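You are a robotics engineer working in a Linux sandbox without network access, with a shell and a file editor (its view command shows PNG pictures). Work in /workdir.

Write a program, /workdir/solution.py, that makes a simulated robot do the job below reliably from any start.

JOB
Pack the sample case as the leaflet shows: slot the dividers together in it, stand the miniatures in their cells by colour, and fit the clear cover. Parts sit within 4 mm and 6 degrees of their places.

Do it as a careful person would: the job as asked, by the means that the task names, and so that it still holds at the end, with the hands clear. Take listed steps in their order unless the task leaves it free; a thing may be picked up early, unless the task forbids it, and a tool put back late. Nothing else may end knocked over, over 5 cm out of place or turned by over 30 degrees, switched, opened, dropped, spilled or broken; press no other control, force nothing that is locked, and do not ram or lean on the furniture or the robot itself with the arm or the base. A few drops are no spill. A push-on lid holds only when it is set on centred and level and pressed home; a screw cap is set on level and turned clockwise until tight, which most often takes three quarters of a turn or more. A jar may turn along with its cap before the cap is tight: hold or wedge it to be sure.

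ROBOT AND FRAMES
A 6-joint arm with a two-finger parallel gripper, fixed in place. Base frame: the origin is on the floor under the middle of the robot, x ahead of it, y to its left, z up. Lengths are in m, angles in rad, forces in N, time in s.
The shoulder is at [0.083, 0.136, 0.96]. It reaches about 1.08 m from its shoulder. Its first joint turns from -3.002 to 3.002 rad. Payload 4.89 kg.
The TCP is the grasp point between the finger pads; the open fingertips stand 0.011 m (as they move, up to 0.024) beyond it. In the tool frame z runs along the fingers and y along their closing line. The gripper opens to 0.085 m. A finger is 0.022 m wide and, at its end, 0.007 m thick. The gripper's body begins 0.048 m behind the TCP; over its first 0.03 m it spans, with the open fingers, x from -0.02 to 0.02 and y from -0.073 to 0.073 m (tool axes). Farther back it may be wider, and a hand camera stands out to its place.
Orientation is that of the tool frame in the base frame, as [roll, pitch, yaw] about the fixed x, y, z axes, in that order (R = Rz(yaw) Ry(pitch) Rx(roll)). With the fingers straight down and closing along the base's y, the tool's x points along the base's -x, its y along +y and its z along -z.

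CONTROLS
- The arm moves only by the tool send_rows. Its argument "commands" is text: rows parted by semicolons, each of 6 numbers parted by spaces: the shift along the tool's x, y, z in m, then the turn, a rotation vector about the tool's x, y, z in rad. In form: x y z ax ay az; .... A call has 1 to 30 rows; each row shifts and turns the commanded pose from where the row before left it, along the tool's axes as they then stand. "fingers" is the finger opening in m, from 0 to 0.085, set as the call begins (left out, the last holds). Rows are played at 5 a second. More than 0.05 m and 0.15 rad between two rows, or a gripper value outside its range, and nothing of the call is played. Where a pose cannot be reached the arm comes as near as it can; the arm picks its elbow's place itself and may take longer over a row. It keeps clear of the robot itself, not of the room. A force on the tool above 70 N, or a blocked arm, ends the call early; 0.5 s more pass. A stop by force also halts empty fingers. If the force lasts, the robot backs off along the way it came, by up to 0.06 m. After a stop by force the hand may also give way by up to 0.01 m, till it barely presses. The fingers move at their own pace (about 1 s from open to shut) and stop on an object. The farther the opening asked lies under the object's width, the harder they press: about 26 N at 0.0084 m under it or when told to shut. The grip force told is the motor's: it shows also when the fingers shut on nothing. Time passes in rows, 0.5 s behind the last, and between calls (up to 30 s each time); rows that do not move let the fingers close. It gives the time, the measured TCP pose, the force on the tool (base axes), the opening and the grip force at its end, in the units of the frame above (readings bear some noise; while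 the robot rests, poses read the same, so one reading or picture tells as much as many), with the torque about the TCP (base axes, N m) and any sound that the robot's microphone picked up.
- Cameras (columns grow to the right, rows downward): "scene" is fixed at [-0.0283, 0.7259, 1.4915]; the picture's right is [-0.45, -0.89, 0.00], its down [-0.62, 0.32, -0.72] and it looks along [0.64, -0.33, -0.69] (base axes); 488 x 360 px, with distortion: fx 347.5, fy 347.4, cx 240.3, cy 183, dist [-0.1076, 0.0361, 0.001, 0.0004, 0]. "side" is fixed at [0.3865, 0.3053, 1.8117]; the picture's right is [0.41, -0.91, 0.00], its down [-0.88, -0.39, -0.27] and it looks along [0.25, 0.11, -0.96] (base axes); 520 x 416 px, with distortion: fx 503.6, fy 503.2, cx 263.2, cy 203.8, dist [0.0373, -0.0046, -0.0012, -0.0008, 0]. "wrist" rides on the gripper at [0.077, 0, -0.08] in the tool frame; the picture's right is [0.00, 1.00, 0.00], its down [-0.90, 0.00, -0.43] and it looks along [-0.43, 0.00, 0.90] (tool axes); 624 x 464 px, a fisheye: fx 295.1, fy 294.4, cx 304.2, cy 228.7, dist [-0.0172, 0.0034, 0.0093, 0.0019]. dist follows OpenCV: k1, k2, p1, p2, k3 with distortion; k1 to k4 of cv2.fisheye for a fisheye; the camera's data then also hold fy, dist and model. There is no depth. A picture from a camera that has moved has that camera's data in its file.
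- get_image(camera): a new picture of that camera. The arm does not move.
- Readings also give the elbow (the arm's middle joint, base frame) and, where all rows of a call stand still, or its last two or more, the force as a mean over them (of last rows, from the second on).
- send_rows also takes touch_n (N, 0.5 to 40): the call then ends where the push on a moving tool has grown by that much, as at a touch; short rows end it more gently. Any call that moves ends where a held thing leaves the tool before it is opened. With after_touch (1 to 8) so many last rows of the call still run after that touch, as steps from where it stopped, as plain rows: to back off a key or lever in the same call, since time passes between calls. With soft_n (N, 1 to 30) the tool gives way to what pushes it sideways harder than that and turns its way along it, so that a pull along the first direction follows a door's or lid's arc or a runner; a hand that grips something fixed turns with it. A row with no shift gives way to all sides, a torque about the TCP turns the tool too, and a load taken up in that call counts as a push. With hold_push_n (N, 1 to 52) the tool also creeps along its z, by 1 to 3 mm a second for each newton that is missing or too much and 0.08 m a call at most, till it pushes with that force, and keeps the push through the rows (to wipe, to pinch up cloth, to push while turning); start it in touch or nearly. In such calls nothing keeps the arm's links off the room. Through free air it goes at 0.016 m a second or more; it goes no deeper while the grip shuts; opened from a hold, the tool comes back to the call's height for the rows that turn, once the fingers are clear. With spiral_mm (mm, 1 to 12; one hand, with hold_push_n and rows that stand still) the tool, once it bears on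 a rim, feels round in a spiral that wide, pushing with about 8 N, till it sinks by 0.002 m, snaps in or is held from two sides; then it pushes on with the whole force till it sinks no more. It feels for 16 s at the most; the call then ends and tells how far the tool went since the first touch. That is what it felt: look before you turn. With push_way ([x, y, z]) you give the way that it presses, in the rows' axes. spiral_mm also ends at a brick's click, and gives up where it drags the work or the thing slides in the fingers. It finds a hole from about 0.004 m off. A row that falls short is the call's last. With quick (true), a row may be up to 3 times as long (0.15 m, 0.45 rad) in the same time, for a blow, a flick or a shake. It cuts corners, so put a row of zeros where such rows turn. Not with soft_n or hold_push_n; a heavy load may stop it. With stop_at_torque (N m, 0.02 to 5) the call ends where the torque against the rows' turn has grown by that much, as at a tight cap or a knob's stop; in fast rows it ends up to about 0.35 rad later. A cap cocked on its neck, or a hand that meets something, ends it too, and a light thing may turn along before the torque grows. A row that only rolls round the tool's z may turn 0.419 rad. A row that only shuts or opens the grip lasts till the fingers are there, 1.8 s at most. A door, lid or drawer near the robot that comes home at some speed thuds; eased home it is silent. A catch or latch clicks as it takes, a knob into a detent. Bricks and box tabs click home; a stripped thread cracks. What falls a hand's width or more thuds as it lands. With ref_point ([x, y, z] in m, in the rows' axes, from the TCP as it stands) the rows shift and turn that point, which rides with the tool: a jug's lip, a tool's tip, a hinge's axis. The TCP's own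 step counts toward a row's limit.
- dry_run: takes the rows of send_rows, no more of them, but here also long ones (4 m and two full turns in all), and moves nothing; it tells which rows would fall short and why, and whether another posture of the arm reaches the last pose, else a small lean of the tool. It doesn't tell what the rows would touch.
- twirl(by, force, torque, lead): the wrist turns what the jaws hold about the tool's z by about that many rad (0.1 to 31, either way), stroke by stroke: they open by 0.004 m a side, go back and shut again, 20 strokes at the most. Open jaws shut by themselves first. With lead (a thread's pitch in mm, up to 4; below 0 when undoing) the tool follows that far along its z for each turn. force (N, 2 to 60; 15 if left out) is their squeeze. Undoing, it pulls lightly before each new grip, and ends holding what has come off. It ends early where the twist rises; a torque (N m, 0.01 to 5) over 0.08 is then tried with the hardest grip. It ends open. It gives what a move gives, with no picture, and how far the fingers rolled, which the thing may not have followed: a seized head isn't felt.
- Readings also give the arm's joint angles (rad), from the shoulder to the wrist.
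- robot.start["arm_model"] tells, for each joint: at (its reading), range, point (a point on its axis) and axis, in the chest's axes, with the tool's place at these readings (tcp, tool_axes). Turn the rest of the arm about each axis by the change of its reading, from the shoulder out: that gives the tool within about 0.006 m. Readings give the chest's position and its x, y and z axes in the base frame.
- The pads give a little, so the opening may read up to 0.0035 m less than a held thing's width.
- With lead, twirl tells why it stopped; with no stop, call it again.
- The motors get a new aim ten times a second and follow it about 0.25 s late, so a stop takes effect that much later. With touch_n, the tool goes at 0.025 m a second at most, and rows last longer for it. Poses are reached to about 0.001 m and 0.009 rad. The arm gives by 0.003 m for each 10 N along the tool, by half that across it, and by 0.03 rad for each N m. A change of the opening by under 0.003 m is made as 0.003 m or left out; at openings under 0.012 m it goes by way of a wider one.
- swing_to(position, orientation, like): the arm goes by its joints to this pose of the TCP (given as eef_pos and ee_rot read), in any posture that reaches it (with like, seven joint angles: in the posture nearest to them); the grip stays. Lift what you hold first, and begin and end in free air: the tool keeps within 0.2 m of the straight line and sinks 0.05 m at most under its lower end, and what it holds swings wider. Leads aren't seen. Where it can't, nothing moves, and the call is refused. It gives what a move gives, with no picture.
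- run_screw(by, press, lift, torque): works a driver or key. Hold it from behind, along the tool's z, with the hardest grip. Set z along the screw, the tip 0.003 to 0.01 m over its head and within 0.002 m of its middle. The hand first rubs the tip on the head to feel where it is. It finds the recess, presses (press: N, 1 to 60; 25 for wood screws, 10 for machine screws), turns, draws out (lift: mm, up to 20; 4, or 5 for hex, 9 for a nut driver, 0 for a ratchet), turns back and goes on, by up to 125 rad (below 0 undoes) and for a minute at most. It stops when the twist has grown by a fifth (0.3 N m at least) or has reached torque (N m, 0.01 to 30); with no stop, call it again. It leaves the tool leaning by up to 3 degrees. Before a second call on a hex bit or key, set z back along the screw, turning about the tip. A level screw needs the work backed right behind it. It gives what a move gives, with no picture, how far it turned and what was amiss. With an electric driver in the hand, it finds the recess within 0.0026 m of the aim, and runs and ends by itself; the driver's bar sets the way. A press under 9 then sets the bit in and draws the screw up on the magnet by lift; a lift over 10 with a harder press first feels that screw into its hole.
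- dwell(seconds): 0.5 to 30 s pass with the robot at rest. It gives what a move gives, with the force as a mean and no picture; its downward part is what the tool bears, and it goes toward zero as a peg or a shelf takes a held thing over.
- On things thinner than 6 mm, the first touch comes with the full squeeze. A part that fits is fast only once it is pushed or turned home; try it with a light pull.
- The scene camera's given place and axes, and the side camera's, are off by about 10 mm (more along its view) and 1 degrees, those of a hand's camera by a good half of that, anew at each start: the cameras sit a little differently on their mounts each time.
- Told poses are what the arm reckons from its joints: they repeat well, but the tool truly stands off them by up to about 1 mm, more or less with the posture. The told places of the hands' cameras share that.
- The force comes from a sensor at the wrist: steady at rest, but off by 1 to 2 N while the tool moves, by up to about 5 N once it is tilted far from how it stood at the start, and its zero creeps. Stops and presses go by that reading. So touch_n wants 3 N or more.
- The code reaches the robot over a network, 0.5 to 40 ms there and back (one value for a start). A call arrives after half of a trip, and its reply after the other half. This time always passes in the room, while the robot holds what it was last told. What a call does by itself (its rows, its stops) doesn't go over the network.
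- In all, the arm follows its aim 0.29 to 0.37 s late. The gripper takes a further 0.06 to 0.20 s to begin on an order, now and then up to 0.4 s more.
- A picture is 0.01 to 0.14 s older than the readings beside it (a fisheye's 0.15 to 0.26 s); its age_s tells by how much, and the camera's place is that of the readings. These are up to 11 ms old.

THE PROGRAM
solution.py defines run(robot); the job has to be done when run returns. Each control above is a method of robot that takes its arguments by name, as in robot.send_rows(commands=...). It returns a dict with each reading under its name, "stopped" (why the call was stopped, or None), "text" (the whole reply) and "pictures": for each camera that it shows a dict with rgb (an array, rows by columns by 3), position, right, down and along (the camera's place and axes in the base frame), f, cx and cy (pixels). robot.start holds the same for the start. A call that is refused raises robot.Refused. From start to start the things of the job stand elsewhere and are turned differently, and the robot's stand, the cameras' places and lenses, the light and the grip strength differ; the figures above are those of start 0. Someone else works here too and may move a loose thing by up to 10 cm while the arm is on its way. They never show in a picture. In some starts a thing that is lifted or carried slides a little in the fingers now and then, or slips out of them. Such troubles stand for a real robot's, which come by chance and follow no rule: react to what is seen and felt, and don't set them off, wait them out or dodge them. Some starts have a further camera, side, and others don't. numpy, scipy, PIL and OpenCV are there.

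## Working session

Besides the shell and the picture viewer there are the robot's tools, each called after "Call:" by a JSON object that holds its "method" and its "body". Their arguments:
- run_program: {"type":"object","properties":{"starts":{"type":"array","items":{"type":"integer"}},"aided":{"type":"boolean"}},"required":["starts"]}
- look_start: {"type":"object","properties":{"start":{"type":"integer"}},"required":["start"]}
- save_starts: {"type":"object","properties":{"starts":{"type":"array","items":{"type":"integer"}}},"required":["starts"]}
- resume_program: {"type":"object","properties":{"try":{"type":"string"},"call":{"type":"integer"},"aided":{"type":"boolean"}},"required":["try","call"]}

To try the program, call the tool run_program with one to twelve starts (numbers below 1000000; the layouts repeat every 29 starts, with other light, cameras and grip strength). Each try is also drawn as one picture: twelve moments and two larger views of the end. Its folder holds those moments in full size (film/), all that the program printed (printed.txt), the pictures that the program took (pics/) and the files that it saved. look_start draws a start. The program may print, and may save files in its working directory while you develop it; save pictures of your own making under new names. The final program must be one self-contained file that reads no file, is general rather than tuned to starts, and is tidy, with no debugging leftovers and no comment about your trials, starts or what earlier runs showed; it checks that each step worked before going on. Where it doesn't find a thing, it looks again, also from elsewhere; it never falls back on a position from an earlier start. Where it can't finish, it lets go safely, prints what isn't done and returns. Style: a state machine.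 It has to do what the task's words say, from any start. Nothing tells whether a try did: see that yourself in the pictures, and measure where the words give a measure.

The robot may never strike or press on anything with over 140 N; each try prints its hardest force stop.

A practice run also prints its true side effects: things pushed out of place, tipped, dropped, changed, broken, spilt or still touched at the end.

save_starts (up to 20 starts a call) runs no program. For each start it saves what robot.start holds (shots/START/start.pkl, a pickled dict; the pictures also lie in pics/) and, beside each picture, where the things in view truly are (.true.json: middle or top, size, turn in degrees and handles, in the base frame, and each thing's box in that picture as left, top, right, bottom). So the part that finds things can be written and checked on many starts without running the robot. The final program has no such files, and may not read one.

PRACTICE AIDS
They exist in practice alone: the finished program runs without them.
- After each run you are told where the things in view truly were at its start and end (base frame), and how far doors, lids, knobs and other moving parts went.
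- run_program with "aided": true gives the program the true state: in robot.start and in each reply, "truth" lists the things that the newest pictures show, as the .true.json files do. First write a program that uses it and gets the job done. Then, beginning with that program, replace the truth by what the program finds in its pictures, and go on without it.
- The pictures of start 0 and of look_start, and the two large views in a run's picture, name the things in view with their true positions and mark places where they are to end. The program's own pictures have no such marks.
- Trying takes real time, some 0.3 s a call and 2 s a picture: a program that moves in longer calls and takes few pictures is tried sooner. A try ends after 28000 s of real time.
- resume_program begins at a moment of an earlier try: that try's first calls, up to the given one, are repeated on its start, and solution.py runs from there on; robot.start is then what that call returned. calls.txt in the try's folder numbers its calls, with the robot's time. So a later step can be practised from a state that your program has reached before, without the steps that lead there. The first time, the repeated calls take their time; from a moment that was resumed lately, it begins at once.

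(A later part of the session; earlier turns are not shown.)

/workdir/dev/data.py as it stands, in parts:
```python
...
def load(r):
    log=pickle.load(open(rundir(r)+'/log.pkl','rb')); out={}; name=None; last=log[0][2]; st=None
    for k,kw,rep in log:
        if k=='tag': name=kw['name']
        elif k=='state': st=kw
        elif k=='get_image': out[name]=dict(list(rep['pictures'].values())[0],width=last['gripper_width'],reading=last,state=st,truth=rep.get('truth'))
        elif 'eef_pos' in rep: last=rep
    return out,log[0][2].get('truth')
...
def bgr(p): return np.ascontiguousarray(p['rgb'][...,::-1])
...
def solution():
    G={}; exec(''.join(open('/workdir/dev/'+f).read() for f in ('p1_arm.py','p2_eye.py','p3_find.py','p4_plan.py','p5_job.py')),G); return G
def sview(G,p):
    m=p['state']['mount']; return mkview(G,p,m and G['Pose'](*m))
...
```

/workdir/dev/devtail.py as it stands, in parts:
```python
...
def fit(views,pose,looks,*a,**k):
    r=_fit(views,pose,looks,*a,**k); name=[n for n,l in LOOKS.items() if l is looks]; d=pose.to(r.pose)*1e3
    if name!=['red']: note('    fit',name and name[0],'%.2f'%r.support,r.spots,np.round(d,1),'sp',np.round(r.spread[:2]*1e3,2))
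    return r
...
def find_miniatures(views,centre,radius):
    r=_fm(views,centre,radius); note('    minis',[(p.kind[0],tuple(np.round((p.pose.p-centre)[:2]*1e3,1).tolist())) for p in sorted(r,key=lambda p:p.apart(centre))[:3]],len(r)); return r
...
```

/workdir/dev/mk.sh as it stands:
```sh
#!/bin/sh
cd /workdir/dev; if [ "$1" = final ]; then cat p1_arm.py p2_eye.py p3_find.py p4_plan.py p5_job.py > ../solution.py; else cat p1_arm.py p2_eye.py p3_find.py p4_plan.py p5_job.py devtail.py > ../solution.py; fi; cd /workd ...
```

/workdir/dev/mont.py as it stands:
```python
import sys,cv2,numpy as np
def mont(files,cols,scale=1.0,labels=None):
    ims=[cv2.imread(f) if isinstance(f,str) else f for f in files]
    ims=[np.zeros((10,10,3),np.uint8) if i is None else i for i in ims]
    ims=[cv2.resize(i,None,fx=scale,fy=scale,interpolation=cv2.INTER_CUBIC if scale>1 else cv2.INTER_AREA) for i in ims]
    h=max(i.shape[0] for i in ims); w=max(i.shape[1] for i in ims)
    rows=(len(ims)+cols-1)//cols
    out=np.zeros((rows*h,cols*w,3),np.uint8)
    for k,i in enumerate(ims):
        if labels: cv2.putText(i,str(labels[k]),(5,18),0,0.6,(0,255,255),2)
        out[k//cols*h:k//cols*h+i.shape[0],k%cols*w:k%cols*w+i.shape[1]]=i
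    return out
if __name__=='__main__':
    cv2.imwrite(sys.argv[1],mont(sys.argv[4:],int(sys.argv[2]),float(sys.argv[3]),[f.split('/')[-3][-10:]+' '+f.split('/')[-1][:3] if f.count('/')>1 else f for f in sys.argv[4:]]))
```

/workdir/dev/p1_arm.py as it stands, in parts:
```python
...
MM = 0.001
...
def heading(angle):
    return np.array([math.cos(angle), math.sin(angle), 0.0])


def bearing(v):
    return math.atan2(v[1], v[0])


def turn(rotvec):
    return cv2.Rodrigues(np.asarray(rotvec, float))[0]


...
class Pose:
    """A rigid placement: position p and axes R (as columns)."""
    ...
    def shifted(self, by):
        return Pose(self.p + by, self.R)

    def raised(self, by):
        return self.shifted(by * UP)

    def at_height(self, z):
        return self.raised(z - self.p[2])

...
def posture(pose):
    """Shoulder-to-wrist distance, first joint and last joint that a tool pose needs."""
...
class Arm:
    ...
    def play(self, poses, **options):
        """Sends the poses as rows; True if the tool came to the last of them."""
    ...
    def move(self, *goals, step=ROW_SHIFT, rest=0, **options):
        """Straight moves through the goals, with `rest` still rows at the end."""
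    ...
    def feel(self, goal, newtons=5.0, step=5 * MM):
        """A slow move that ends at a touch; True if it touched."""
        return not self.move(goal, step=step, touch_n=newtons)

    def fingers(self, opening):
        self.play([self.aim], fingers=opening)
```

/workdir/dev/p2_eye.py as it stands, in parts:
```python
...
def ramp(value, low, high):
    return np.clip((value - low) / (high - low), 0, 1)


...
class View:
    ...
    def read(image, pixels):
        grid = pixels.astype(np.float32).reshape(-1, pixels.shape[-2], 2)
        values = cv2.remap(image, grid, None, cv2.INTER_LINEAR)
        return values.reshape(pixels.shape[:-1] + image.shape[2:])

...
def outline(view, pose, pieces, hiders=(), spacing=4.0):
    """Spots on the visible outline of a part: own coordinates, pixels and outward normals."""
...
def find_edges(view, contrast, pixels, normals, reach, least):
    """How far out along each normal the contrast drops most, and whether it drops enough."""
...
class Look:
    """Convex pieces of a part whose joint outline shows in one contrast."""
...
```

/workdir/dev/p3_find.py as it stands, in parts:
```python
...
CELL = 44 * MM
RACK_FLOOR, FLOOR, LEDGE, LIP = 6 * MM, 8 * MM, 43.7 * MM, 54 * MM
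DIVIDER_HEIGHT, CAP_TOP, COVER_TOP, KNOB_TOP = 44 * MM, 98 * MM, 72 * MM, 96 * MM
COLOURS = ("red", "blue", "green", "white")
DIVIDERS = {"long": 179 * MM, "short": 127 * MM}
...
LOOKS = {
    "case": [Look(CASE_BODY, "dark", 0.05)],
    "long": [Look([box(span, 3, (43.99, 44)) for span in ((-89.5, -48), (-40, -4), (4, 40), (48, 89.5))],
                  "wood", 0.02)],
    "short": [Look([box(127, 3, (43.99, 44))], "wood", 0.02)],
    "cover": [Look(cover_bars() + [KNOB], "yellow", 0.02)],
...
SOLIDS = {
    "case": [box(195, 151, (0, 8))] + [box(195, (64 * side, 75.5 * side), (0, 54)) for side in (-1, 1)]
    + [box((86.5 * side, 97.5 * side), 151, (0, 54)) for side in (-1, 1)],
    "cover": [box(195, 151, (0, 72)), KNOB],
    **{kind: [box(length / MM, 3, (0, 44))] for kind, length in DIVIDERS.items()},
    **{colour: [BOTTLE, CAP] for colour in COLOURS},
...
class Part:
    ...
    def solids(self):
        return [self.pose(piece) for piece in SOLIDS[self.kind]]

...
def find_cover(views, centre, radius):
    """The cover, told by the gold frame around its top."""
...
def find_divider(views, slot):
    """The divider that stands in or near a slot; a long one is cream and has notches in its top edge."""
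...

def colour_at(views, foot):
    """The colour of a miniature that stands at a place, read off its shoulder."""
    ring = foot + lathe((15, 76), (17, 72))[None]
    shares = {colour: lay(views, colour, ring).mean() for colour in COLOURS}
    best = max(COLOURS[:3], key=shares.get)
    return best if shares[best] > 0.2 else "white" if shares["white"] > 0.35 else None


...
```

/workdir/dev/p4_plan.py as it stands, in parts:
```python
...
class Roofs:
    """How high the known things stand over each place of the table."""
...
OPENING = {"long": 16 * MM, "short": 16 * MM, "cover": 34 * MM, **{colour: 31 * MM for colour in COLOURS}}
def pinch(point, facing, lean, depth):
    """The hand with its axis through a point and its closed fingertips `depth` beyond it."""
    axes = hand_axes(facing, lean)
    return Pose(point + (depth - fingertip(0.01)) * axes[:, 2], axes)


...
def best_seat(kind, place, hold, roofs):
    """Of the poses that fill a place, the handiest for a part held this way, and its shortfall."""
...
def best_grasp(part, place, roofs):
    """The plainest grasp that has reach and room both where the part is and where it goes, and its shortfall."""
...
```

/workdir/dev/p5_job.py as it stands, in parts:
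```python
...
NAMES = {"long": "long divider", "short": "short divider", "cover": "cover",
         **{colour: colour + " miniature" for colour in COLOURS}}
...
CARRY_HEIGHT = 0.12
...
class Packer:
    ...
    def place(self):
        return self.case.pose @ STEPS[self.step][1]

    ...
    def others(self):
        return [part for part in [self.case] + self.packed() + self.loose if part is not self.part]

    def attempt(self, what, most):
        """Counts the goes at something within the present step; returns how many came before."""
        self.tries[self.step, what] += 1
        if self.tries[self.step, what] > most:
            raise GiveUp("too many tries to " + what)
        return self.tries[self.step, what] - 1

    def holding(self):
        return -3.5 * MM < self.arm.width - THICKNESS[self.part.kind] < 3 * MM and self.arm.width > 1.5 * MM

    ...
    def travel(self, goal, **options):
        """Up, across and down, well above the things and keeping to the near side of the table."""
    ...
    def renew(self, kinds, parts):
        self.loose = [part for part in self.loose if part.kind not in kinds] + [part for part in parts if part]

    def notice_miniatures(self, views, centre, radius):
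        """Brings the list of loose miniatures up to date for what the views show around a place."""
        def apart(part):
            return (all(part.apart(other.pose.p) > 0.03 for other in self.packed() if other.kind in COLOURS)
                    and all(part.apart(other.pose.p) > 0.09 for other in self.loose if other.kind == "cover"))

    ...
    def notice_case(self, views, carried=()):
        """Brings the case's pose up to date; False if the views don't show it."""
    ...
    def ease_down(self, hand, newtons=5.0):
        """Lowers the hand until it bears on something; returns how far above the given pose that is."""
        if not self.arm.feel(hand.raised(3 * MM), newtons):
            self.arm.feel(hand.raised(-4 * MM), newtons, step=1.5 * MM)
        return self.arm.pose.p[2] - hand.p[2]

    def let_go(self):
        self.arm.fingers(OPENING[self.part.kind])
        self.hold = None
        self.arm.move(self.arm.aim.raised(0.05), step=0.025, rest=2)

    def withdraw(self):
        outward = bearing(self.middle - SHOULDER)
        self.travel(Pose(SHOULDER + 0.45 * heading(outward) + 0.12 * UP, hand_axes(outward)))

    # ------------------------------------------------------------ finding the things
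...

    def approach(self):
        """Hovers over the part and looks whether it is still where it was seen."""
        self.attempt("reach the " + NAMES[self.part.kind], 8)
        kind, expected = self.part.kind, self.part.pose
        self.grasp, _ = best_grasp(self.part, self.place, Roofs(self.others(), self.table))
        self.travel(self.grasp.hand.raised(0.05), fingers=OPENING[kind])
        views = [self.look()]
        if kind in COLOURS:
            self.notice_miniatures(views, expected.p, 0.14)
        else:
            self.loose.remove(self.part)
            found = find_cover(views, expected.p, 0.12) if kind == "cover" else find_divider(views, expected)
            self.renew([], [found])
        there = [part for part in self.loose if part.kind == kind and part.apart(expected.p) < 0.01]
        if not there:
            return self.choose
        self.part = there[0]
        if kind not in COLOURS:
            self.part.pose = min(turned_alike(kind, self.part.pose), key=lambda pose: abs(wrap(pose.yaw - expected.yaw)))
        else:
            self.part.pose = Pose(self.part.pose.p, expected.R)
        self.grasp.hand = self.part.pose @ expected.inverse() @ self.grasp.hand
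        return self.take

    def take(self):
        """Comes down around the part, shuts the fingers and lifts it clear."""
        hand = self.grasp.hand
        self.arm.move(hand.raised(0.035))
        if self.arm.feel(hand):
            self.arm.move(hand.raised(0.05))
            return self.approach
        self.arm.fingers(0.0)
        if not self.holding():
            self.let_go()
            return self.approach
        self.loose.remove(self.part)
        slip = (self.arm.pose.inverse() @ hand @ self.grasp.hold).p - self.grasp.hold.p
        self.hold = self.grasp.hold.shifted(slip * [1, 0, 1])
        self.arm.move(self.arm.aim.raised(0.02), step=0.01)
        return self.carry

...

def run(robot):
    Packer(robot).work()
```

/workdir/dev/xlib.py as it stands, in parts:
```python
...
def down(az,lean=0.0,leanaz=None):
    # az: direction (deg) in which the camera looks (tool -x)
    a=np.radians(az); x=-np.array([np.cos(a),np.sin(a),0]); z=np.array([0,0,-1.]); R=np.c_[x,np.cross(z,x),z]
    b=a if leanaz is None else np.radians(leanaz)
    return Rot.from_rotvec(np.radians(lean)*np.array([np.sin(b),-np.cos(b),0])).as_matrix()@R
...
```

```bash
cd /workdir; cat > dev/n.sh <<'E'
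#!/bin/sh
# usage: n.sh run 'start pattern' count [occurrence]
awk -v p="$2" -v n="$3" -v o="${4:-1}" '$0~p && !f {k++; if(k==o) f=1} f && c<n {print; c++}' /workdir/runs/$1/notes.txt | sed -e 's/stopped in row \([0-9]*\): the force on the tool changed.*/TOUCH r\1/' -e "s/{'touch_n': \([0-9.]*\)}/t\1/" -e 's/  */ /g' | cut -c1-150
E
chmod +x dev/n.sh; dev/n.sh 009_start6 "STATE approach 0" 30; echo; dev/n.sh 009_start2 "STATE carry 4" 32
```

```text
STATE approach 0 long
 #21 t41 7 {'fingers': 0.016} [870.2 304.5 840.6] F [0.32 0.72 0.25] w15.6 
 PIC 11
 fit long 0.98 110 [-0.8 -0.5 0. 0. 0. 17.3] sp [0.31 0.1 ]
STATE take 0 long
 #23 t42 1 [870.3 304.6 825.8] F [0.5 0.3 0.7] w15.6 
 #24 t44 8 t5.0 [870.6 304.7 790.5] F [0.3 0.2 0.9] w15.6 
 #25 t45 1 {'fingers': 0.0} [870.5 304.5 790.5] F [-0.15 -0.33 0.94] w3.1 
 #26 t46 3 [871.1 304.6 810.1] F [ 0.2 0.7 -0.6] w2.9 
STATE carry 0 long
 #27 t50 13 [655.1 417.7 853.6] F [ 0. 0.81 -0.32] w2.9 
 PIC 12
 fit case 1.00 169 [ 0.4 -0.4 0. 0. 0. 0.8] sp [0.08 0.1 ]
 fit long 0.95 94 [ 0.2 -0.5 0. 0. -0. 9.5] sp [0.19 0.17]
STATE slot_in 0 long
 #29 t51 1 [655.3 416.4 847. ] F [0. 0.4 0.7] w2.9 
 #30 t52 5 t5.0 [655.4 416.5 837.7] F [0. 0.4 0.9] w2.9 
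 #31 t53 3 [656.9 413.8 839. ] F [-0.8 1.8 0.5] w2.9 
 #32 t55 3 t5.0 [655.6 415.1 834.8] F [-1.3 2.1 1.3] w2.9 
 #33 t55 1 [655.6 415.1 834.9] F [-1.5 2.4 0.9] w2.9 
 #34 t58 8 t6.0 [656.5 415.1 795.1] F [-0.2 0.4 0.5] w2.9 
 #35 t59 5 t6.0 [656.5 415.2 792.2] F [ 0.2 -0.2 1. ] w2.9 TOUCH r5
 ease_down -> -0.3 mm
 #36 t60 1 {'fingers': 0.016} [656.5 415.1 792.2] F [0.19 0.77 0.45] w16.1 
 #37 t62 5 [655.9 415.1 841.9] F [-0.28 0.15 0.4 ] w16.1 
STATE press_divider 0 long
 #38 t64 4 {'fingers': 0.0} [670.4 398.2 861. ] F [-0.3 0.01 0.32] w0.0 
 #39 t66 9 t8.0 [670.6 398.3 818.9] F [0.5 0. 0.9] w0.0 
 #40 t68 5 t8.0 [671.7 399.4 813.6] F [3.3 2.2 2.9] w0.0 
 ease_down -> -2.8 mm

STATE carry 4 short
 #113 t194 18 [628.2 359.8 851.6] F [0.57 0.07 0.39] w2.9 
 PIC 20
 fit case 0.90 181 [0. 2.3 0. 0. 0. 0.1] sp [0.1 0.09]
 fit short 0.78 37 [-0. -0.2 -0. 0. 0. -2. ] sp [5. 0.35]
STATE slot_in 4 short
 #115 t195 1 [630.9 360.2 844.4] F [0.6 0.4 0.2] w2.9 
 #116 t196 4 t5.0 [631. 360.4 837.1] F [0.4 0.1 0.7] w2.9 
 #117 t198 3 [634.3 361.2 837.5] F [0.1 0.4 0.3] w2.9 
 #118 t199 4 t5.0 [632.9 360.4 835.2] F [ 0.7 -0.5 3. ] w3.2 
 #119 t200 1 [632.4 360.3 835. ] F [1.9 0.2 3.5] w2.9 
 #120 t202 8 t6.0 [632.6 360.2 817.5] F [1.4 0.4 2.4] w2.9 TOUCH r6
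 ease_down -> 26.2 mm
 #121 t202 1 [630.6 359.8 818.2] F [2.6 0.7 3. ] w2.9 
 #122 t203 5 t6.0 [630.3 359.7 818.1] F [0.8 0.2 1.6] w2.9 TOUCH r3
 ease_down -> 26.8 mm
 #123 t204 1 [632.1 361.3 817.7] F [0.5 0.1 0. ] w2.9 
 #124 t205 5 t6.0 [632.4 361.3 817.5] F [0.2 0.1 1.1] w2.9 TOUCH r3
 ease_down -> 26.2 mm
 #125 t206 1 [632.1 359.3 817.9] F [0.7 1.4 0.7] w2.9 
 #126 t207 5 t6.0 [632.3 359.3 817.8] F [0.4 0.3 1.6] w2.9 TOUCH r3
 ease_down -> 26.5 mm
 #127 t208 1 [631.7 360.8 817.6] F [ 0.7 -0.2 0.5] w2.9 
 #128 t209 5 t6.0 [632. 361.1 817.3] F [0. 0.1 1. ] w2.9 TOUCH r3
 ease_down -> 26.0 mm
 #129 t210 1 {'fingers': 0.016} [631.1 360.8 817.4] F [0.57 0.01 0.51] w16.0 
 #130 t212 5 [631.6 361. 867. ] F [0.31 0.05 0.37] w16.0 
STATE press_divider 4 short
 #131 t213 4 {'fingers': 0.0} [630.5 360.7 861.1] F [0.38 0.19 0.44] w0.0 
 #132 t215 9 t8.0 [631.5 361.2 847.8] F [0.8 0.1 1.9] w0.0 TOUCH r6
 ease_down -> 31.7 mm
 #133 t216 1 [630.1 360.8 865.6] F [0.4 0. 0. ] w0.0 
```

```bash
cd /workdir; dev/n.sh 009_start15 "STATE approach 2" 52; tail -22 runs/009_start22/notes.txt | cut -c1-170
```

```text
STATE approach 2 short
 #64 t117 29 {'fingers': 0.016} [842.3 346.6 842.2] F [ 0.38 0.04 -0.6 ] w15.9 
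 PIC 15
 fit short 0.96 101 [0. 0.4 0. 0. 0. 1.3] sp [10. 0.08]
STATE take 2 short
 #66 t118 1 [838.8 349.2 826.3] F [ 0.2 -0.2 -0.2] w15.9 
 #67 t120 8 t5.0 [839.5 349.3 791.5] F [ 0.1 -0.1 0. ] w15.9 
 #68 t121 1 {'fingers': 0.0} [839.4 349.2 791.5] F [-0.22 -0.33 -0.09] w3.2 
 #69 t122 3 [839.5 349.1 811.7] F [ 0.2 0. -0.9] w2.9 
STATE carry 2 short
 #70 t127 20 [647.6 487.8 853.8] F [ 0.28 -0.05 -0.59] w2.9 
 PIC 16
 fit case 0.97 186 [-0.2 0.9 0. 0. 0. 1.5] sp [0.12 0.1 ]
 fit short 0.95 40 [ 2.8 -0.2 0. -0. 0. 1.8] sp [0.17 0.29]
STATE slot_in 2 short
 #72 t128 1 [651.2 490.9 846.7] F [-0.2 0. 0. ] w2.9 
 #73 t130 4 t5.0 [651.5 491. 842.4] F [-0.2 -0.1 0.1] w2.9 TOUCH r4
 #74 t131 3 [651.2 491.3 854.8] F [ 0.3 0. -0.2] w2.9 
STATE carry 2 short
 #75 t133 8 [649.8 489.3 854.5] F [ 0.46 0.07 -0.48] w2.9 
 PIC 17
 fit case 0.81 187 [ 0.5 -0.7 0. 0. 0. 2.1] sp [0.13 0.06]
 fit short 0.93 40 [-0. -0. 0. 0. -0. 0.6] sp [0.18 0.28]
STATE slot_in 2 short
 #77 t134 1 [649.1 488. 847.7] F [-0.1 0.1 0.1] w2.9 
 #78 t136 5 t5.0 [649.4 487.9 839.6] F [ 0.2 -0.1 -0.1] w2.9 
 #79 t137 3 [646.8 485.4 839.4] F [ 0.3 -0.4 -0.3] w2.9 
 #80 t139 4 t5.0 [648.3 486.9 838.4] F [ 0. -0.5 0.2] w2.9 TOUCH r4
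 #81 t140 3 [647.4 485.8 849.5] F [ 0.5 -0.2 -0.7] w2.9 
STATE carry 2 short
 #82 t142 8 [649.4 488.3 853.8] F [ 0.12 0.06 -0.52] w2.9 
 PIC 18
 fit case 0.93 189 [-0.2 0.7 0. 0. 0. -1.5] sp [0.12 0.09]
 fit short 0.93 40 [ 0. 0. -0. -0. 0. 0.1] sp [0.19 0.27]
STATE slot_in 2 short
STATE put_back 2 short
 #84 t147 19 [840.2 347.2 820.8] F [ 0.48 0.1 -0.85] w2.9 
 #85 t148 1 [840.2 347.2 820.8] F [-0.1 0. -0.2] w2.9 
 #86 t149 6 t5.0 [840.6 347.2 793.5] F [ 0.1 0.2 -0.4] w2.9 
 #87 t151 5 t5.0 [840.6 347.3 791.5] F [0. 0. 0.] w2.9 TOUCH r5
 ease_down -> -0.0 mm
 #88 t152 1 {'fingers': 0.016} [840.6 347.3 791.5] F [ 0.05 -0.03 -0.05] w15.9 
 #89 t154 5 [840.5 347.3 841.5] F [-0.01 0.04 -0.29] w15.9 
STATE choose 2 short
STATE approach 2 short
 #90 t156 8 {'fingers': 0.016} [838.9 349.5 840.8] F [ 0.14 -0.08 -0.36] w15.9 
 PIC 19
 fit short 0.97 86 [-0.4 1.1 0. 0. 0. -2.3] sp [0.33 0.09]
STATE take 2 short
 #92 t157 1 [842.8 344.5 826.1] F [ 0.2 -0.1 -0.7] w15.9 
 #93 t159 8 t5.0 [843.9 344.8 790.5] F [ 0. -0.1 0.1] w15.9 
 #94 t161 1 {'fingers': 0.0} [843.9 344.8 790.5] F [-0.01 -0.23 -0.02] w2.9 
  #202 t314 22 {'touch_n': 5.0} [654.3 403.7 858.3] F [ 0.3 -0.4  0. ] w18.9 
  #203 t315 5 {'touch_n': 5.0} [654.3 403.7 858.4] F [-0.2 -0.3  0.9] w18.4 stopped in row 4: the force on the tool changed by as much as was aske
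    ease_down -> 4.2 mm
  #204 t316 1 {'fingers': 0.031} [654.3 403.7 858.4] F [-0.03 -0.25  0.8 ] w31.5 
  #205 t318 5  [654.1 403.7 908.2] F [-0.01 -0.28 -0.25] w31.5 
STATE check_miniature 7 red
  PIC 36
    fit case 0.72 124 [ 0.2  0.1  0.   0.   0.  -1.4] sp [0.3 0.1]
    minis [('r', (1.3, 0.9))] 1
STATE choose 7 red
STATE approach 8 blue
  #207 t321 13 {'fingers': 0.031} [362.5 572.3 896.1] F [-0.33  0.07 -0.1 ] w31.5 
  PIC 37
    minis [('b', (1.0, -0.8)), ('w', (-10.3, -80.2))] 2
STATE take 8 blue
  #209 t322 1  [364.1 571.4 880.9] F [ 0.  -0.8  0.8] w31.5 
  #210 t324 8 {'touch_n': 5.0} [364.1 571.7 845.6] F [-0.5 -0.5  0.6] w31.5 
  #211 t326 1 {'fingers': 0.0} [364.2 571.7 845.7] F [-0.42 -0.22  0.62] w18.9 
  #212 t327 3  [363.7 571.3 866.4] F [0.2 0.4 0.1] w0.0 stopped in row 3: the held thing left the tool; the commanded pose is 
STATE carry 8 blue
STATE recover 8 blue
  #213 t331 15  [ 402.4  292.3 1079.5] F [ 0.09 -0.71  0.68] w0.0 
```

```bash
cd /workdir/dev; cat > slides.py <<'E'
import sys,glob
from data import *
G=solution(); Pose=G['Pose']
for run in sys.argv[1:]:
  for r in sorted(glob.glob('/workdir/runs/'+run)):
    P,t=load(r); out=[]
    for k,p in P.items():
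        st=p['state']
        if st['name']!='carry' or not p['truth']: continue
        v=sview(G,p); kind=st['kind']; exp=v.hand@Pose(*st['hold']); mid=exp([0,0,0.022 if kind in('long','short') else 0.049])
        o=min(p['truth'],key=lambda o:np.linalg.norm(np.array(o['centre'])-mid))
        d=(np.array(o['centre'])-mid)@v.hand.R*1e3
        if np.linalg.norm(d)<30: out.append('%s:%s%d(%.0f %.0f %.0f t%d)'%(k,kind[0],st['step'],*d,o['tilt']))
    print(r[-11:],' '.join(out))
E
python3 slides.py '009*'; python3 -c "
from data import *
ims=[]
for r,ks in (('009_start15',(16,20,24)),('009_start2',(16,20)),('009_start22',(15,19,29,32,35))):
    P,_=load(r)
    for k in ks: ims.append(np.ascontiguousarray(bgr(P[str(k)])[110:464,230:380]))
cv2.imwrite('../tmp/a.png',mont(ims,10,1.3))"
```

```text
009_start15 12:l0(-0 0 1 t0) 14:l1(-0 -0 1 t0) 16:s2(-4 -0 1 t0) 17:s2(-7 0 1 t0) 18:s2(-7 -0 1 t1) 20:s2(0 0 1 t1) 22:s3(0 -0 2 t0) 23:s3(-4 -0 1 t0) 24:s3(-6 -0 1 t0) 26:s3(-0 0 1 t0) 27:s3(-4 -0 1 t0) 28:s3(-6 -0 1 t0) 30:s3(-1 0 1 t0) 32:s4(-4 -0 1 t0) 33:s4(-7 0 1 t0) 34:s4(-7 -0 1 t0) 36:s4(-0 0 1 t0) 37:s4(-4 -0 1 t0) 38:s4(-6 -0 2 t0) 40:s4(-0 0 1 t0) 41:s4(-5 1 1 t0) 42:s4(-5 1 1 t0) 44:s4(-1 0 1 t0)
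/009_start2 12:l0(-3 1 1 t0) 14:l1(1 1 0 t0) 16:s2(1 1 -0 t0) 18:s3(1 0 1 t0) 20:s4(10 -1 0 t0)
009_start22 12:l0(0 1 0 t0) 14:l1(0 -0 0 t0) 16:s2(0 1 -0 t0) 18:s3(0 1 1 t0) 20:s4(8 0 0 t0) 21:s4(8 1 -0 t0) 22:s4(8 1 -0 t1) 27:s4(6 0 0 t0) 29:r5(-1 0 1 t1) 32:r6(-2 0 0 t0) 35:r7(-0 1 -0 t1)
/009_start6 12:l0(0 0 -0 t0)
```

View /workdir/tmp/a.png

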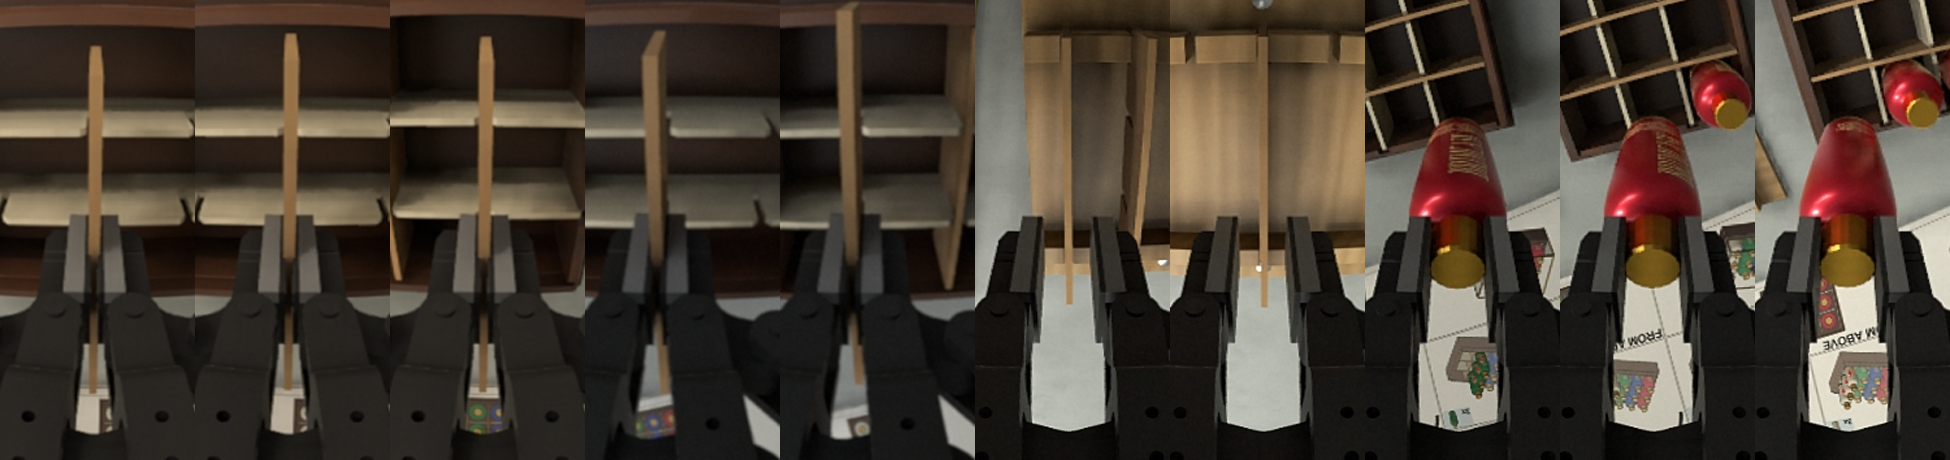

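```bash
cd /workdir; dev/n.sh 009_start22 "STATE approach 5" 66; python3 -c "
import pickle
L=pickle.load(open('runs/009_start22/log.pkl','rb'))
r=[x for x in L if x[0]=='send_rows'][-2][2]; print(r['text'][:900])"
```

```text
STATE approach 5 red
 #165 t251 18 {'fingers': 0.031} [431.5 526. 896. ] F [-0.13 -0.33 0.66] w30.8 
 PIC 28
 minis [('r', (-1.2, -1.1)), ('b', (-65.7, 48.9)), ('w', (-77.1, -31.0))] 5
STATE take 5 red
 #167 t252 1 [430.3 523.9 881.4] F [-0.1 -0.6 0.4] w30.8 
 #168 t254 8 t5.0 [429.7 524. 845.5] F [-0.5 0.1 0. ] w30.8 
 #169 t256 1 {'fingers': 0.0} [429.7 524. 845.6] F [-0.39 0.07 0.12] w18.9 
 #170 t257 3 [429.3 523.8 866.1] F [ 0. -0.3 -0.7] w18.9 
STATE carry 5 red
 #171 t260 11 [600. 465.8 965. ] F [-0.12 -0.22 -0.51] w18.9 
 PIC 29
 fit case 0.99 164 [ 1.4 -5.7 0. 0. 0. -19.9] sp [0.15 0.12]
STATE stand_in 5 red
 #173 t261 1 [596.1 469.2 965.5] F [-0.4 -1. -0.2] w18.9 
 #174 t266 22 t5.0 [596.4 469.2 857.5] F [-0.2 -0.1 -0.2] w18.9 
 #175 t268 5 t5.0 [596.2 469.3 853.8] F [ 0.1 -0.4 0.7] w18.9 TOUCH r5
 ease_down -> 0.2 mm
 #176 t268 1 {'fingers': 0.031} [596.2 469.3 853.8] F [-0.05 -0.19 0.7 ] w31.5 
 #177 t270 5 [596.3 469.5 903.7] F [-0.27 -0.38 -0.2 ] w31.5 
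STATE check_miniature 5 red
 PIC 30
 fit case 0.98 185 [0. 0.3 0. 0. 0. 2. ] sp [0.15 0.08]
 minis [('r', (0.1, 0.9))] 1
STATE choose 5 red
STATE approach 6 red
 #179 t273 12 {'fingers': 0.031} [341.5 640.4 895.5] F [-0.47 -0.2 0.18] w31.5 
 PIC 31
 minis [('r', (-1.3, -1.9)), ('b', (21.8, -66.0)), ('b', (-123.1, -40.8))] 4
STATE take 6 red
 #181 t274 1 [340.2 637.5 880.6] F [0.1 0. 0. ] w31.5 
 #182 t276 8 t5.0 [340.4 637.9 845.7] F [ 0. -0.3 0.8] w31.5 
 #183 t278 1 {'fingers': 0.0} [340.4 637.9 845.8] F [-0.13 -0.08 0.94] w18.9 
 #184 t279 3 [340.2 637.5 866.1] F [-0.9 0.2 -1.1] w18.9 
STATE carry 6 red
 #185 t283 15 [625.2 435.9 964.9] F [-0.35 -0.04 -0.27] w18.9 
 PIC 32
 fit case 1.00 151 [-0.2 -0.3 0. 0. 0. -1.1] sp [0.16 0.11]
STATE stand_in 6 red
 #187 t284 1 [625.2 435.9 965. ] F [-0.9 -0.2 -0.4] w18.9 
 #188 t289 22 t5.0 [625.6 436.1 857.4] F [-0.7 0. -0.1] w18.9 
 #189 t290 5 t5.0 [625.5 436. 853.8] F [ 0.2 -0.3 0.7] w18.9 TOUCH r5
 ease_down -> 0.0 mm
 #190 t292 1 {'fingers': 0.031} [625.5 436. 853.8] F [-0.05 -0.09 0.52] w31.5 
 #191 t293 5 [625.5 436.3 903.7] F [-0.11 -0.29 0.13] w31.5 
STATE check_miniature 6 red
 PIC 33
 fit case 1.00 159 [ 0.1 -0. 0. 0. 0. 0. ] sp [0.2 0.08]
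 minis [('r', (0.6, 0.2))] 1
STATE choose 6 red
STATE approach 7 red
 #193 t298 17 {'fingers': 0.031} [189.3 680.3 896.5] F [-0.17 0.01 0.12] w31.5 
 PIC 34
 minis [('r', (-0.9, -0.4)), ('b', (27.7, -82.2))] 2
STATE take 7 red
 #195 t298 1 [188.2 679.5 880.7] F [0.1 0. 0.7] w31.5 
 #196 t301 8 t5.0 [188.4 679.7 846.1] F [-0.3 -0.3 0.6] w31.5 
 #197 t302 1 {'fingers': 0.0} [188.4 679.7 846.2] F [-0.3 -0.11 0.63] w18.9 
 #198 t303 3 [188.4 679.8 865.9] F [-0.1 0. -0.9] w18.9 
STATE carry 7 red
 #199 t308 20 [654.1 403.4 966. ] F [ 0.04 -0.03 -0.41] w18.9 
 PIC 35
 fit case 0.98 124 [-0.8 0. 0. 0. 0. 0.1] sp [0.21 0.12]
STATE stand_in 7 red
 #201 t309 1 [654. 403.5 965.7] F [-0.6 -0.2 -0.6] w18.9 
 #202 t314 22 t5.0 [654.3 403.7 858.3] F [ 0.3 -0.4 0. ] w18.9 
clock: 326.9
eef_pos: [0.3637, 0.5713, 0.8664]
ee_rot: [3.14, -0.002, -2.056]
ft_force: [0.2, 0.4, 0.1]
ft_torque: [-0.07, 0.02, -0.01]
gripper_width: 0.0
finger_force: 22.6
joint angles: [0.873, 0.517, 0.0, 1.655, 2.169, 1.569, -0.213]
elbow: [0.1891, 0.1647, 1.3302]
joints allow a turn about the tool's z of: [3.142, -2.793]
chest position: [-0.0, 0.0001, 0.96]
chest axes: [[1.0, 0.0, 0.0], [0.0, 1.0, 0.0], [0.0, 0.0, 1.0]]
stopped in row 3: the held thing left the tool; the commanded pose is now the measured one
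```

```bash
cd /workdir/dev; python3 - <<'E'
s=open('p3_find.py').read()
s=s.replace('''def colour_at(views, foot):''','''def find_held_divider(view, part):
    """The pose of a divider between the fingers, which may sit well off its middle."""
    look = Look(SOLIDS[part.kind], "wood", 0.03)

    def merit(pose):
        _, pixels, normals = outline(view, pose, look.pieces, spacing=1.5)
        offset, found = find_edges(view, look.contrast, pixels, normals, 3, look.least)
        return (found * ramp(np.abs(offset), 3.0, 1.0) - 0.5).sum()

    pose = fit([view], part.pose, [look], (0, 0.002, 0, 0.01, 0, 0.02), (8, 4, 2)).pose
    pose = max((pose @ Pose([along * MM, 0, 0]) for along in range(-18, 19)), key=merit)
    return fit([view], pose, [look], (0.002, 0.001, 0, 0, 0, 0.02), (4, 3, 2)).pose


def colour_at(views, foot):''')
open('p3_find.py','w').write(s)
E
cat > t9.py <<'E'
import sys,glob,time
from data import *
G=solution(); Pose=G['Pose']
for run in sys.argv[1:]:
  for r in sorted(glob.glob('/workdir/runs/'+run)):
    P,t=load(r); out=[]
    for k,p in P.items():
        st=p['state']
        if st['name']!='carry' or not p['truth'] or st['kind'] not in('long','short'): continue
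        v=sview(G,p); kind=st['kind']; exp=v.hand@Pose(*st['hold'])
        f=G['find_held_divider'](v,G['Part'](kind,exp)); mid=f([0,0,0.022])
        o=min(p['truth'],key=lambda o:np.linalg.norm(np.array(o['centre'])-mid))
        d=(np.array(o['centre'])-mid)@v.hand.R*1e3
        out.append('%s%s(%.1f %.1f)'%(k,kind[0],*d[:2]))
    print(r[-11:],' '.join(out))
E
time python3 t9.py '009*' '008*'
```

```text
009_start15 12l(0.9 0.4) 14l(1.4 -0.2) 16s(0.4 -0.3) 17s(0.0 0.1) 18s(0.1 -0.0) 20s(0.3 0.2) 22s(0.5 -0.3) 23s(-0.4 -0.0) 24s(0.1 -0.2) 26s(-0.0 0.1) 27s(-0.3 -0.1) 28s(0.2 -0.3) 30s(-0.6 0.1) 32s(0.0 -0.4) 33s(-0.1 0.1) 34s(0.3 -0.2) 36s(0.4 0.3) 37s(-0.1 -0.1) 38s(0.1 -0.3) 40s(-0.0 -0.1) 41s(0.4 0.8) 42s(0.2 0.7) 44s(-0.1 0.1)
/009_start2 12l(0.3 1.3) 14l(0.3 0.9) 16s(0.9 0.8) 18s(0.9 0.3) 20s(0.8 1.6)
009_start22 12l(-0.2 1.5) 14l(-0.2 0.5) 16s(0.6 1.2) 18s(0.6 1.3) 20s(-0.2 1.0) 21s(-1.1 1.1) 22s(-6.5 1.0) 27s(-0.1 1.1)
/009_start6 12l(0.2 -0.4)
008_start15 11l(0.8 -0.4)
008_start22 11l(-0.4 0.7) 13l(-0.8 0.5) 15s(0.2 0.0) 17s(-0.0 0.8) 19s(0.3 0.2) 20s(0.8 0.4) 21s(-0.2 0.8) 22s(-0.1 0.7) 23s(0.4 0.5) 24s(0.9 0.0)
real	0m4.457s
user	0m4.463s
sys	0m0.176s
```

```bash
cd /workdir/dev; python3 -c "
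from data import *
G=solution(); Pose=G['Pose']
ims=[]
for r,ks in (('009_start22',(21,22)),('009_start15',(12,14)),('009_start2',(20,))):
    P,_=load(r)
    for k in ks:
        p=P[str(k)]; st=p['state']; v=sview(G,p); kind=st['kind']
        f=G['find_held_divider'](v,G['Part'](kind,v.hand@Pose(*st['hold'])))
        im=cv2.resize(bgr(p)[60:464,260:350],None,fx=3,fy=3,interpolation=cv2.INTER_CUBIC)
        _,px,n=G['outline'](v,f,G['SOLIDS'][kind],spacing=3)
        for q in px: cv2.circle(im,(int((q[0]-260+.5)*3),int((q[1]-60+.5)*3)),1,(0,255,0),-1)
        ims.append(im)
cv2.imwrite('../tmp/a.png',mont(ims,5,0.8))"
```

```text
(no output)
```

View /workdir/tmp/a.png

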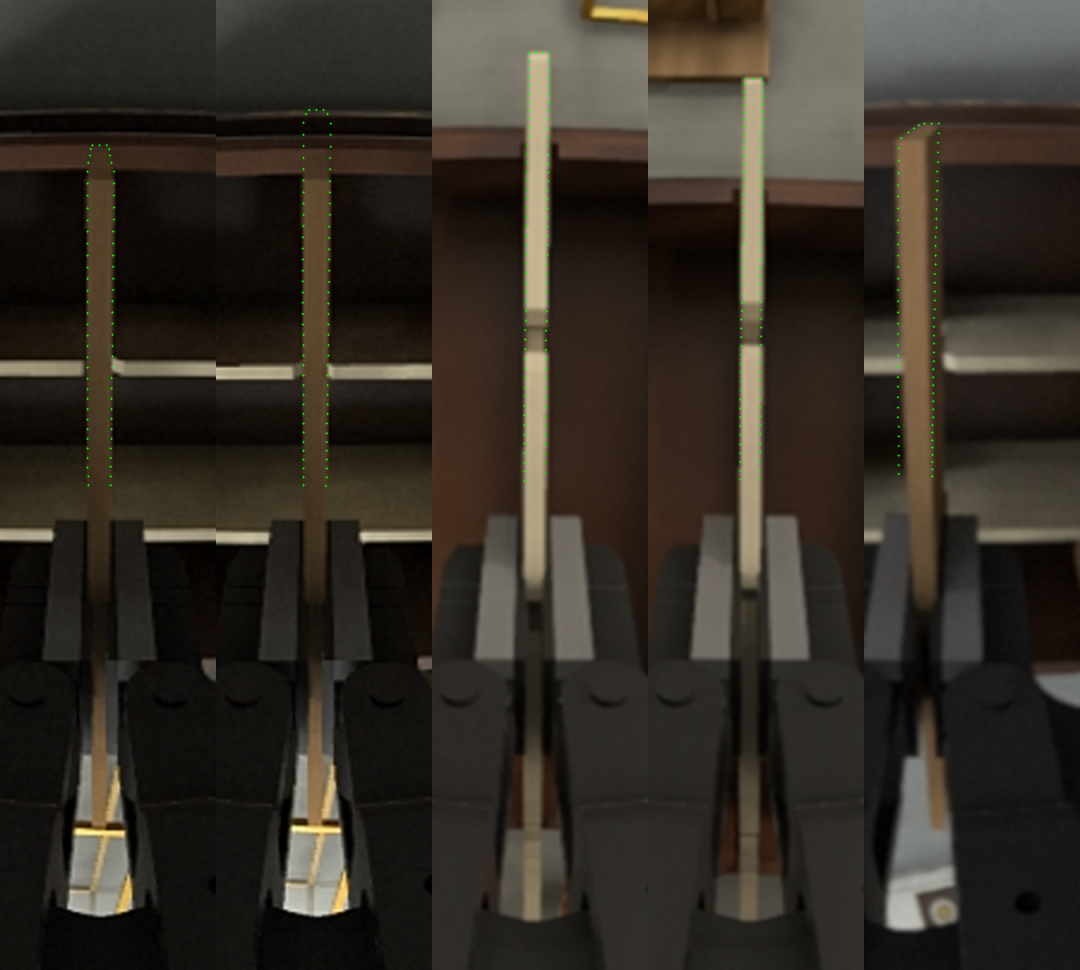

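```bash
cd /workdir/dev; python3 - <<'E'
s=open('p5_job.py').read()
a=s.index("    def approach(self):")
b=s.index("def run(robot):")
s=s[:a]+'''    def approach(self):
        """Hovers over the part and looks whether it and its neighbours are still where they were seen."""
        self.attempt("reach the " + NAMES[self.part.kind], 10)
        kind, expected = self.part.kind, self.part.pose
        grasp, _ = best_grasp(self.part, self.place, Roofs(self.others(), self.table))
        self.travel(grasp.hand.raised(0.05), fingers=OPENING[kind])
        views = [self.look()]
        if kind not in COLOURS:
            self.loose.remove(self.part)
            self.renew([], [find_cover(views, expected.p, 0.12) if kind == "cover" else find_divider(views, expected)])
        self.notice_miniatures(views, expected.p, 0.14)
        there = [part for part in self.loose if part.kind == kind and part.apart(expected.p) < 0.01]
        if not there:
            return self.choose
        self.part = there[0]
        self.grasp, _ = best_grasp(self.part, self.place, Roofs(self.others(), self.table))
        return self.take

    def take(self):
        """Comes down around the part, shuts the fingers and lifts it clear."""
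        hand = self.grasp.hand
        self.arm.move(hand.raised(0.05), hand.raised(0.035))
        if self.arm.feel(hand):
            self.arm.move(hand.raised(0.05))
            return self.approach
        self.arm.fingers(0.0)
        if not self.holding():
            self.let_go()
            return self.approach
        self.loose.remove(self.part)
        slip = (self.arm.pose.inverse() @ hand @ self.grasp.hold).p - self.grasp.hold.p
        self.hold = self.grasp.hold.shifted(slip * [1, 0, 1])
        self.arm.move(self.arm.aim.raised(0.02), step=0.01)
        return self.carry

    def carry(self):
        """Brings the part over its place and looks at the case and at how the part sits in the fingers."""
        self.attempt("bring the " + NAMES[self.part.kind] + " to the case", 24)
        kind, expected = self.part.kind, self.place
        self.seat, _ = best_seat(kind, expected, self.hold, Roofs(self.others(), self.table))
        over = self.seat.at_height(self.table + (LIP + 0.018 if kind in DIVIDERS else CARRY_HEIGHT)) @ self.hold.inverse()
        if kind in DIVIDERS:
            over = over.shifted(6 * MM * heading(bearing(-over.R[:, 0])))
        arrived = self.holding() and self.travel(over)
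        if not self.holding():
            return self.recover
        if not arrived:
            return self.carry
        view = self.look()
        carried = Part(kind, self.arm.pose @ self.hold)
        if not self.notice_case([view], [carried.pose(piece) for piece in LOOKS[kind][0].pieces]
                                if kind == "cover" else carried.solids()):
            return self.put_back
        if kind in DIVIDERS:
            self.hold = self.arm.pose.inverse() @ find_held_divider(view, carried)
        if kind == "cover":
            found = fit([view], carried.pose, LOOKS[kind], (0.005, 0.002, 0.005, 0.02, 0.05, 0.02), (12, 8, 4, 2, 2))
            self.hold = self.arm.pose.inverse() @ found.pose
        if self.case.apart(self.case.pose.p + self.place.p - expected.p) > 0.01 or carried.apart(
                self.arm.pose(self.hold.p)) > 4 * MM:
            return self.carry
        self.seat = self.place @ expected.inverse() @ self.seat
        if self.attempt("put the " + NAMES[kind] + " in", 12) % 3 == 2:
            return self.put_back
        return self.slot_in if kind in DIVIDERS else self.fit_cover if kind == "cover" else self.stand_in

    def put_back(self):
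        """Sets the part down where it was taken from, to be gripped afresh."""
        self.travel(self.part.pose.raised(0.03) @ self.hold.inverse())
        self.settle(self.part.pose, [(0, aside) for aside in (0, 1, -1, 2, -2)])
        self.let_go()
        return self.survey

    def recover(self):
        """After the part has left the fingers, everything is looked for anew."""
        self.hold = None
        return self.survey

    # ------------------------------------------------------------ putting it in

    def slot_in(self):
        """Dips one end of the divider into the case, nudges it against the wall, levels it and lets it down."""
        half, inverse = DIVIDERS[self.part.kind] / 2, self.hold.inverse()
        end = 1 if (self.attempt("slot the divider in", 12) + self.step) % 2 else -1

        def tipped(out, lead, trail):
            corner = Pose([end * (half + out * MM), 0, LIP - FLOOR + lead * MM],
                          turn([0, end * (trail - lead) * MM / (2 * half), 0]))
            return self.seat @ corner @ Pose([-end * half, 0, 0]) @ inverse

        self.arm.move(tipped(-4, 10, 24))
        blocked = self.arm.feel(tipped(-4, -4, 10), step=3 * MM)
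        if not blocked:
            self.arm.move(tipped(1, -4, 10), step=1.3 * MM)
            blocked = self.arm.feel(tipped(2, -4, -4), step=1.5 * MM)
        seat = not blocked and self.settle(self.seat, [(end * along, aside) for along, aside in (
            (1.5, 0), (0.5, 0), (2.5, 0), (1.5, 1), (1.5, -1))])
        if not seat:
            self.arm.move(self.arm.aim.raised(0.012), step=0.006)
            return self.carry
        self.case.pose = self.case.pose.shifted(seat.p - self.seat.p)
        self.let_go()
        return self.press_divider

    def press_divider(self):
        """Presses across the divider's top edge with shut fingers, which also tells whether it is right down."""
        top = self.place([CELL / 2 if self.part.kind == "long" else 0, 0, DIVIDER_HEIGHT])
        hand = min((pinch(top, self.place.yaw + side * math.pi / 2, 0.0, 0.0) for side in (-1, 1)),
                   key=lambda pose: abs(posture(pose)[2]))
        self.arm.move(hand.raised(0.06), hand.raised(0.035), fingers=0.0)
        high = self.ease_down(hand, 8.0)
        self.arm.move(hand.raised(0.05))
        if abs(high) < 2.5 * MM:
            self.done.add(self.step)
            return self.choose
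        if high < 0:
            return self.survey
        self.part = Part(self.part.kind, self.place.raised(high))
        self.loose.append(self.part)
        return self.approach

    def stand_in(self):
        """Lets the miniature down into its cell."""
        if not self.settle(self.seat, [(0, 0)]):
            return self.carry
        self.let_go()
        return self.check_miniature

    def check_miniature(self):
        views = [self.look()]
        self.notice_case(views, Part(self.part.kind, self.place).solids()[:1])
        there = find_miniatures(views, self.place.p, 0.025)
        if there and there[0].kind == self.part.kind and there[0].apart(self.place.p) < 2.5 * MM:
            self.done.add(self.step)
        else:
            self.renew([], there)
        return self.choose

    def fit_cover(self):
        """Lets the cover down over the case's lip and presses it home."""
        hand = self.seat @ self.hold.inverse()
        self.arm.move(hand.at_height(self.arm.aim.p[2]))
        high = self.ease_down(hand)
        self.arm.play([self.arm.aim] * 8, hold_push_n=20.0)
        self.arm.move(hand.raised(0.001), step=0.003)
        self.let_go()
        return self.check_cover

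    def check_cover(self):
        views = [self.look()]
        found = fit(views, self.place, LOOKS["cover"], (0.005, 0.005, 0.005, 0.03, 0.03, 0.03), (8, 4, 2, 2))
        self.done.add(self.step)
        return self.choose


'''+s[b:]
s=s.replace('''    def let_go(self):''','''    def settle(self, seat, shifts):
        """Lets the held part down at each of some shifts (mm) from a seat; returns the pose in which it went down."""
        for along, aside in shifts:
            pose = seat @ Pose([along * MM, aside * MM, 0])
            hand = pose @ self.hold.inverse()
            self.arm.move(hand.at_height(self.arm.aim.p[2]))
            if self.holding() and self.ease_down(hand, 6.0) < 0.012 and self.holding():
                return pose
        return None

    def let_go(self):''')
s=s.replace('''    def withdraw(self):
''','''    def withdraw(self):
        if self.hold and self.holding():
            self.put_back()
''')
open('p5_job.py','w').write(s)
E
./mk.sh
```

```text
1259 ../solution.py
```

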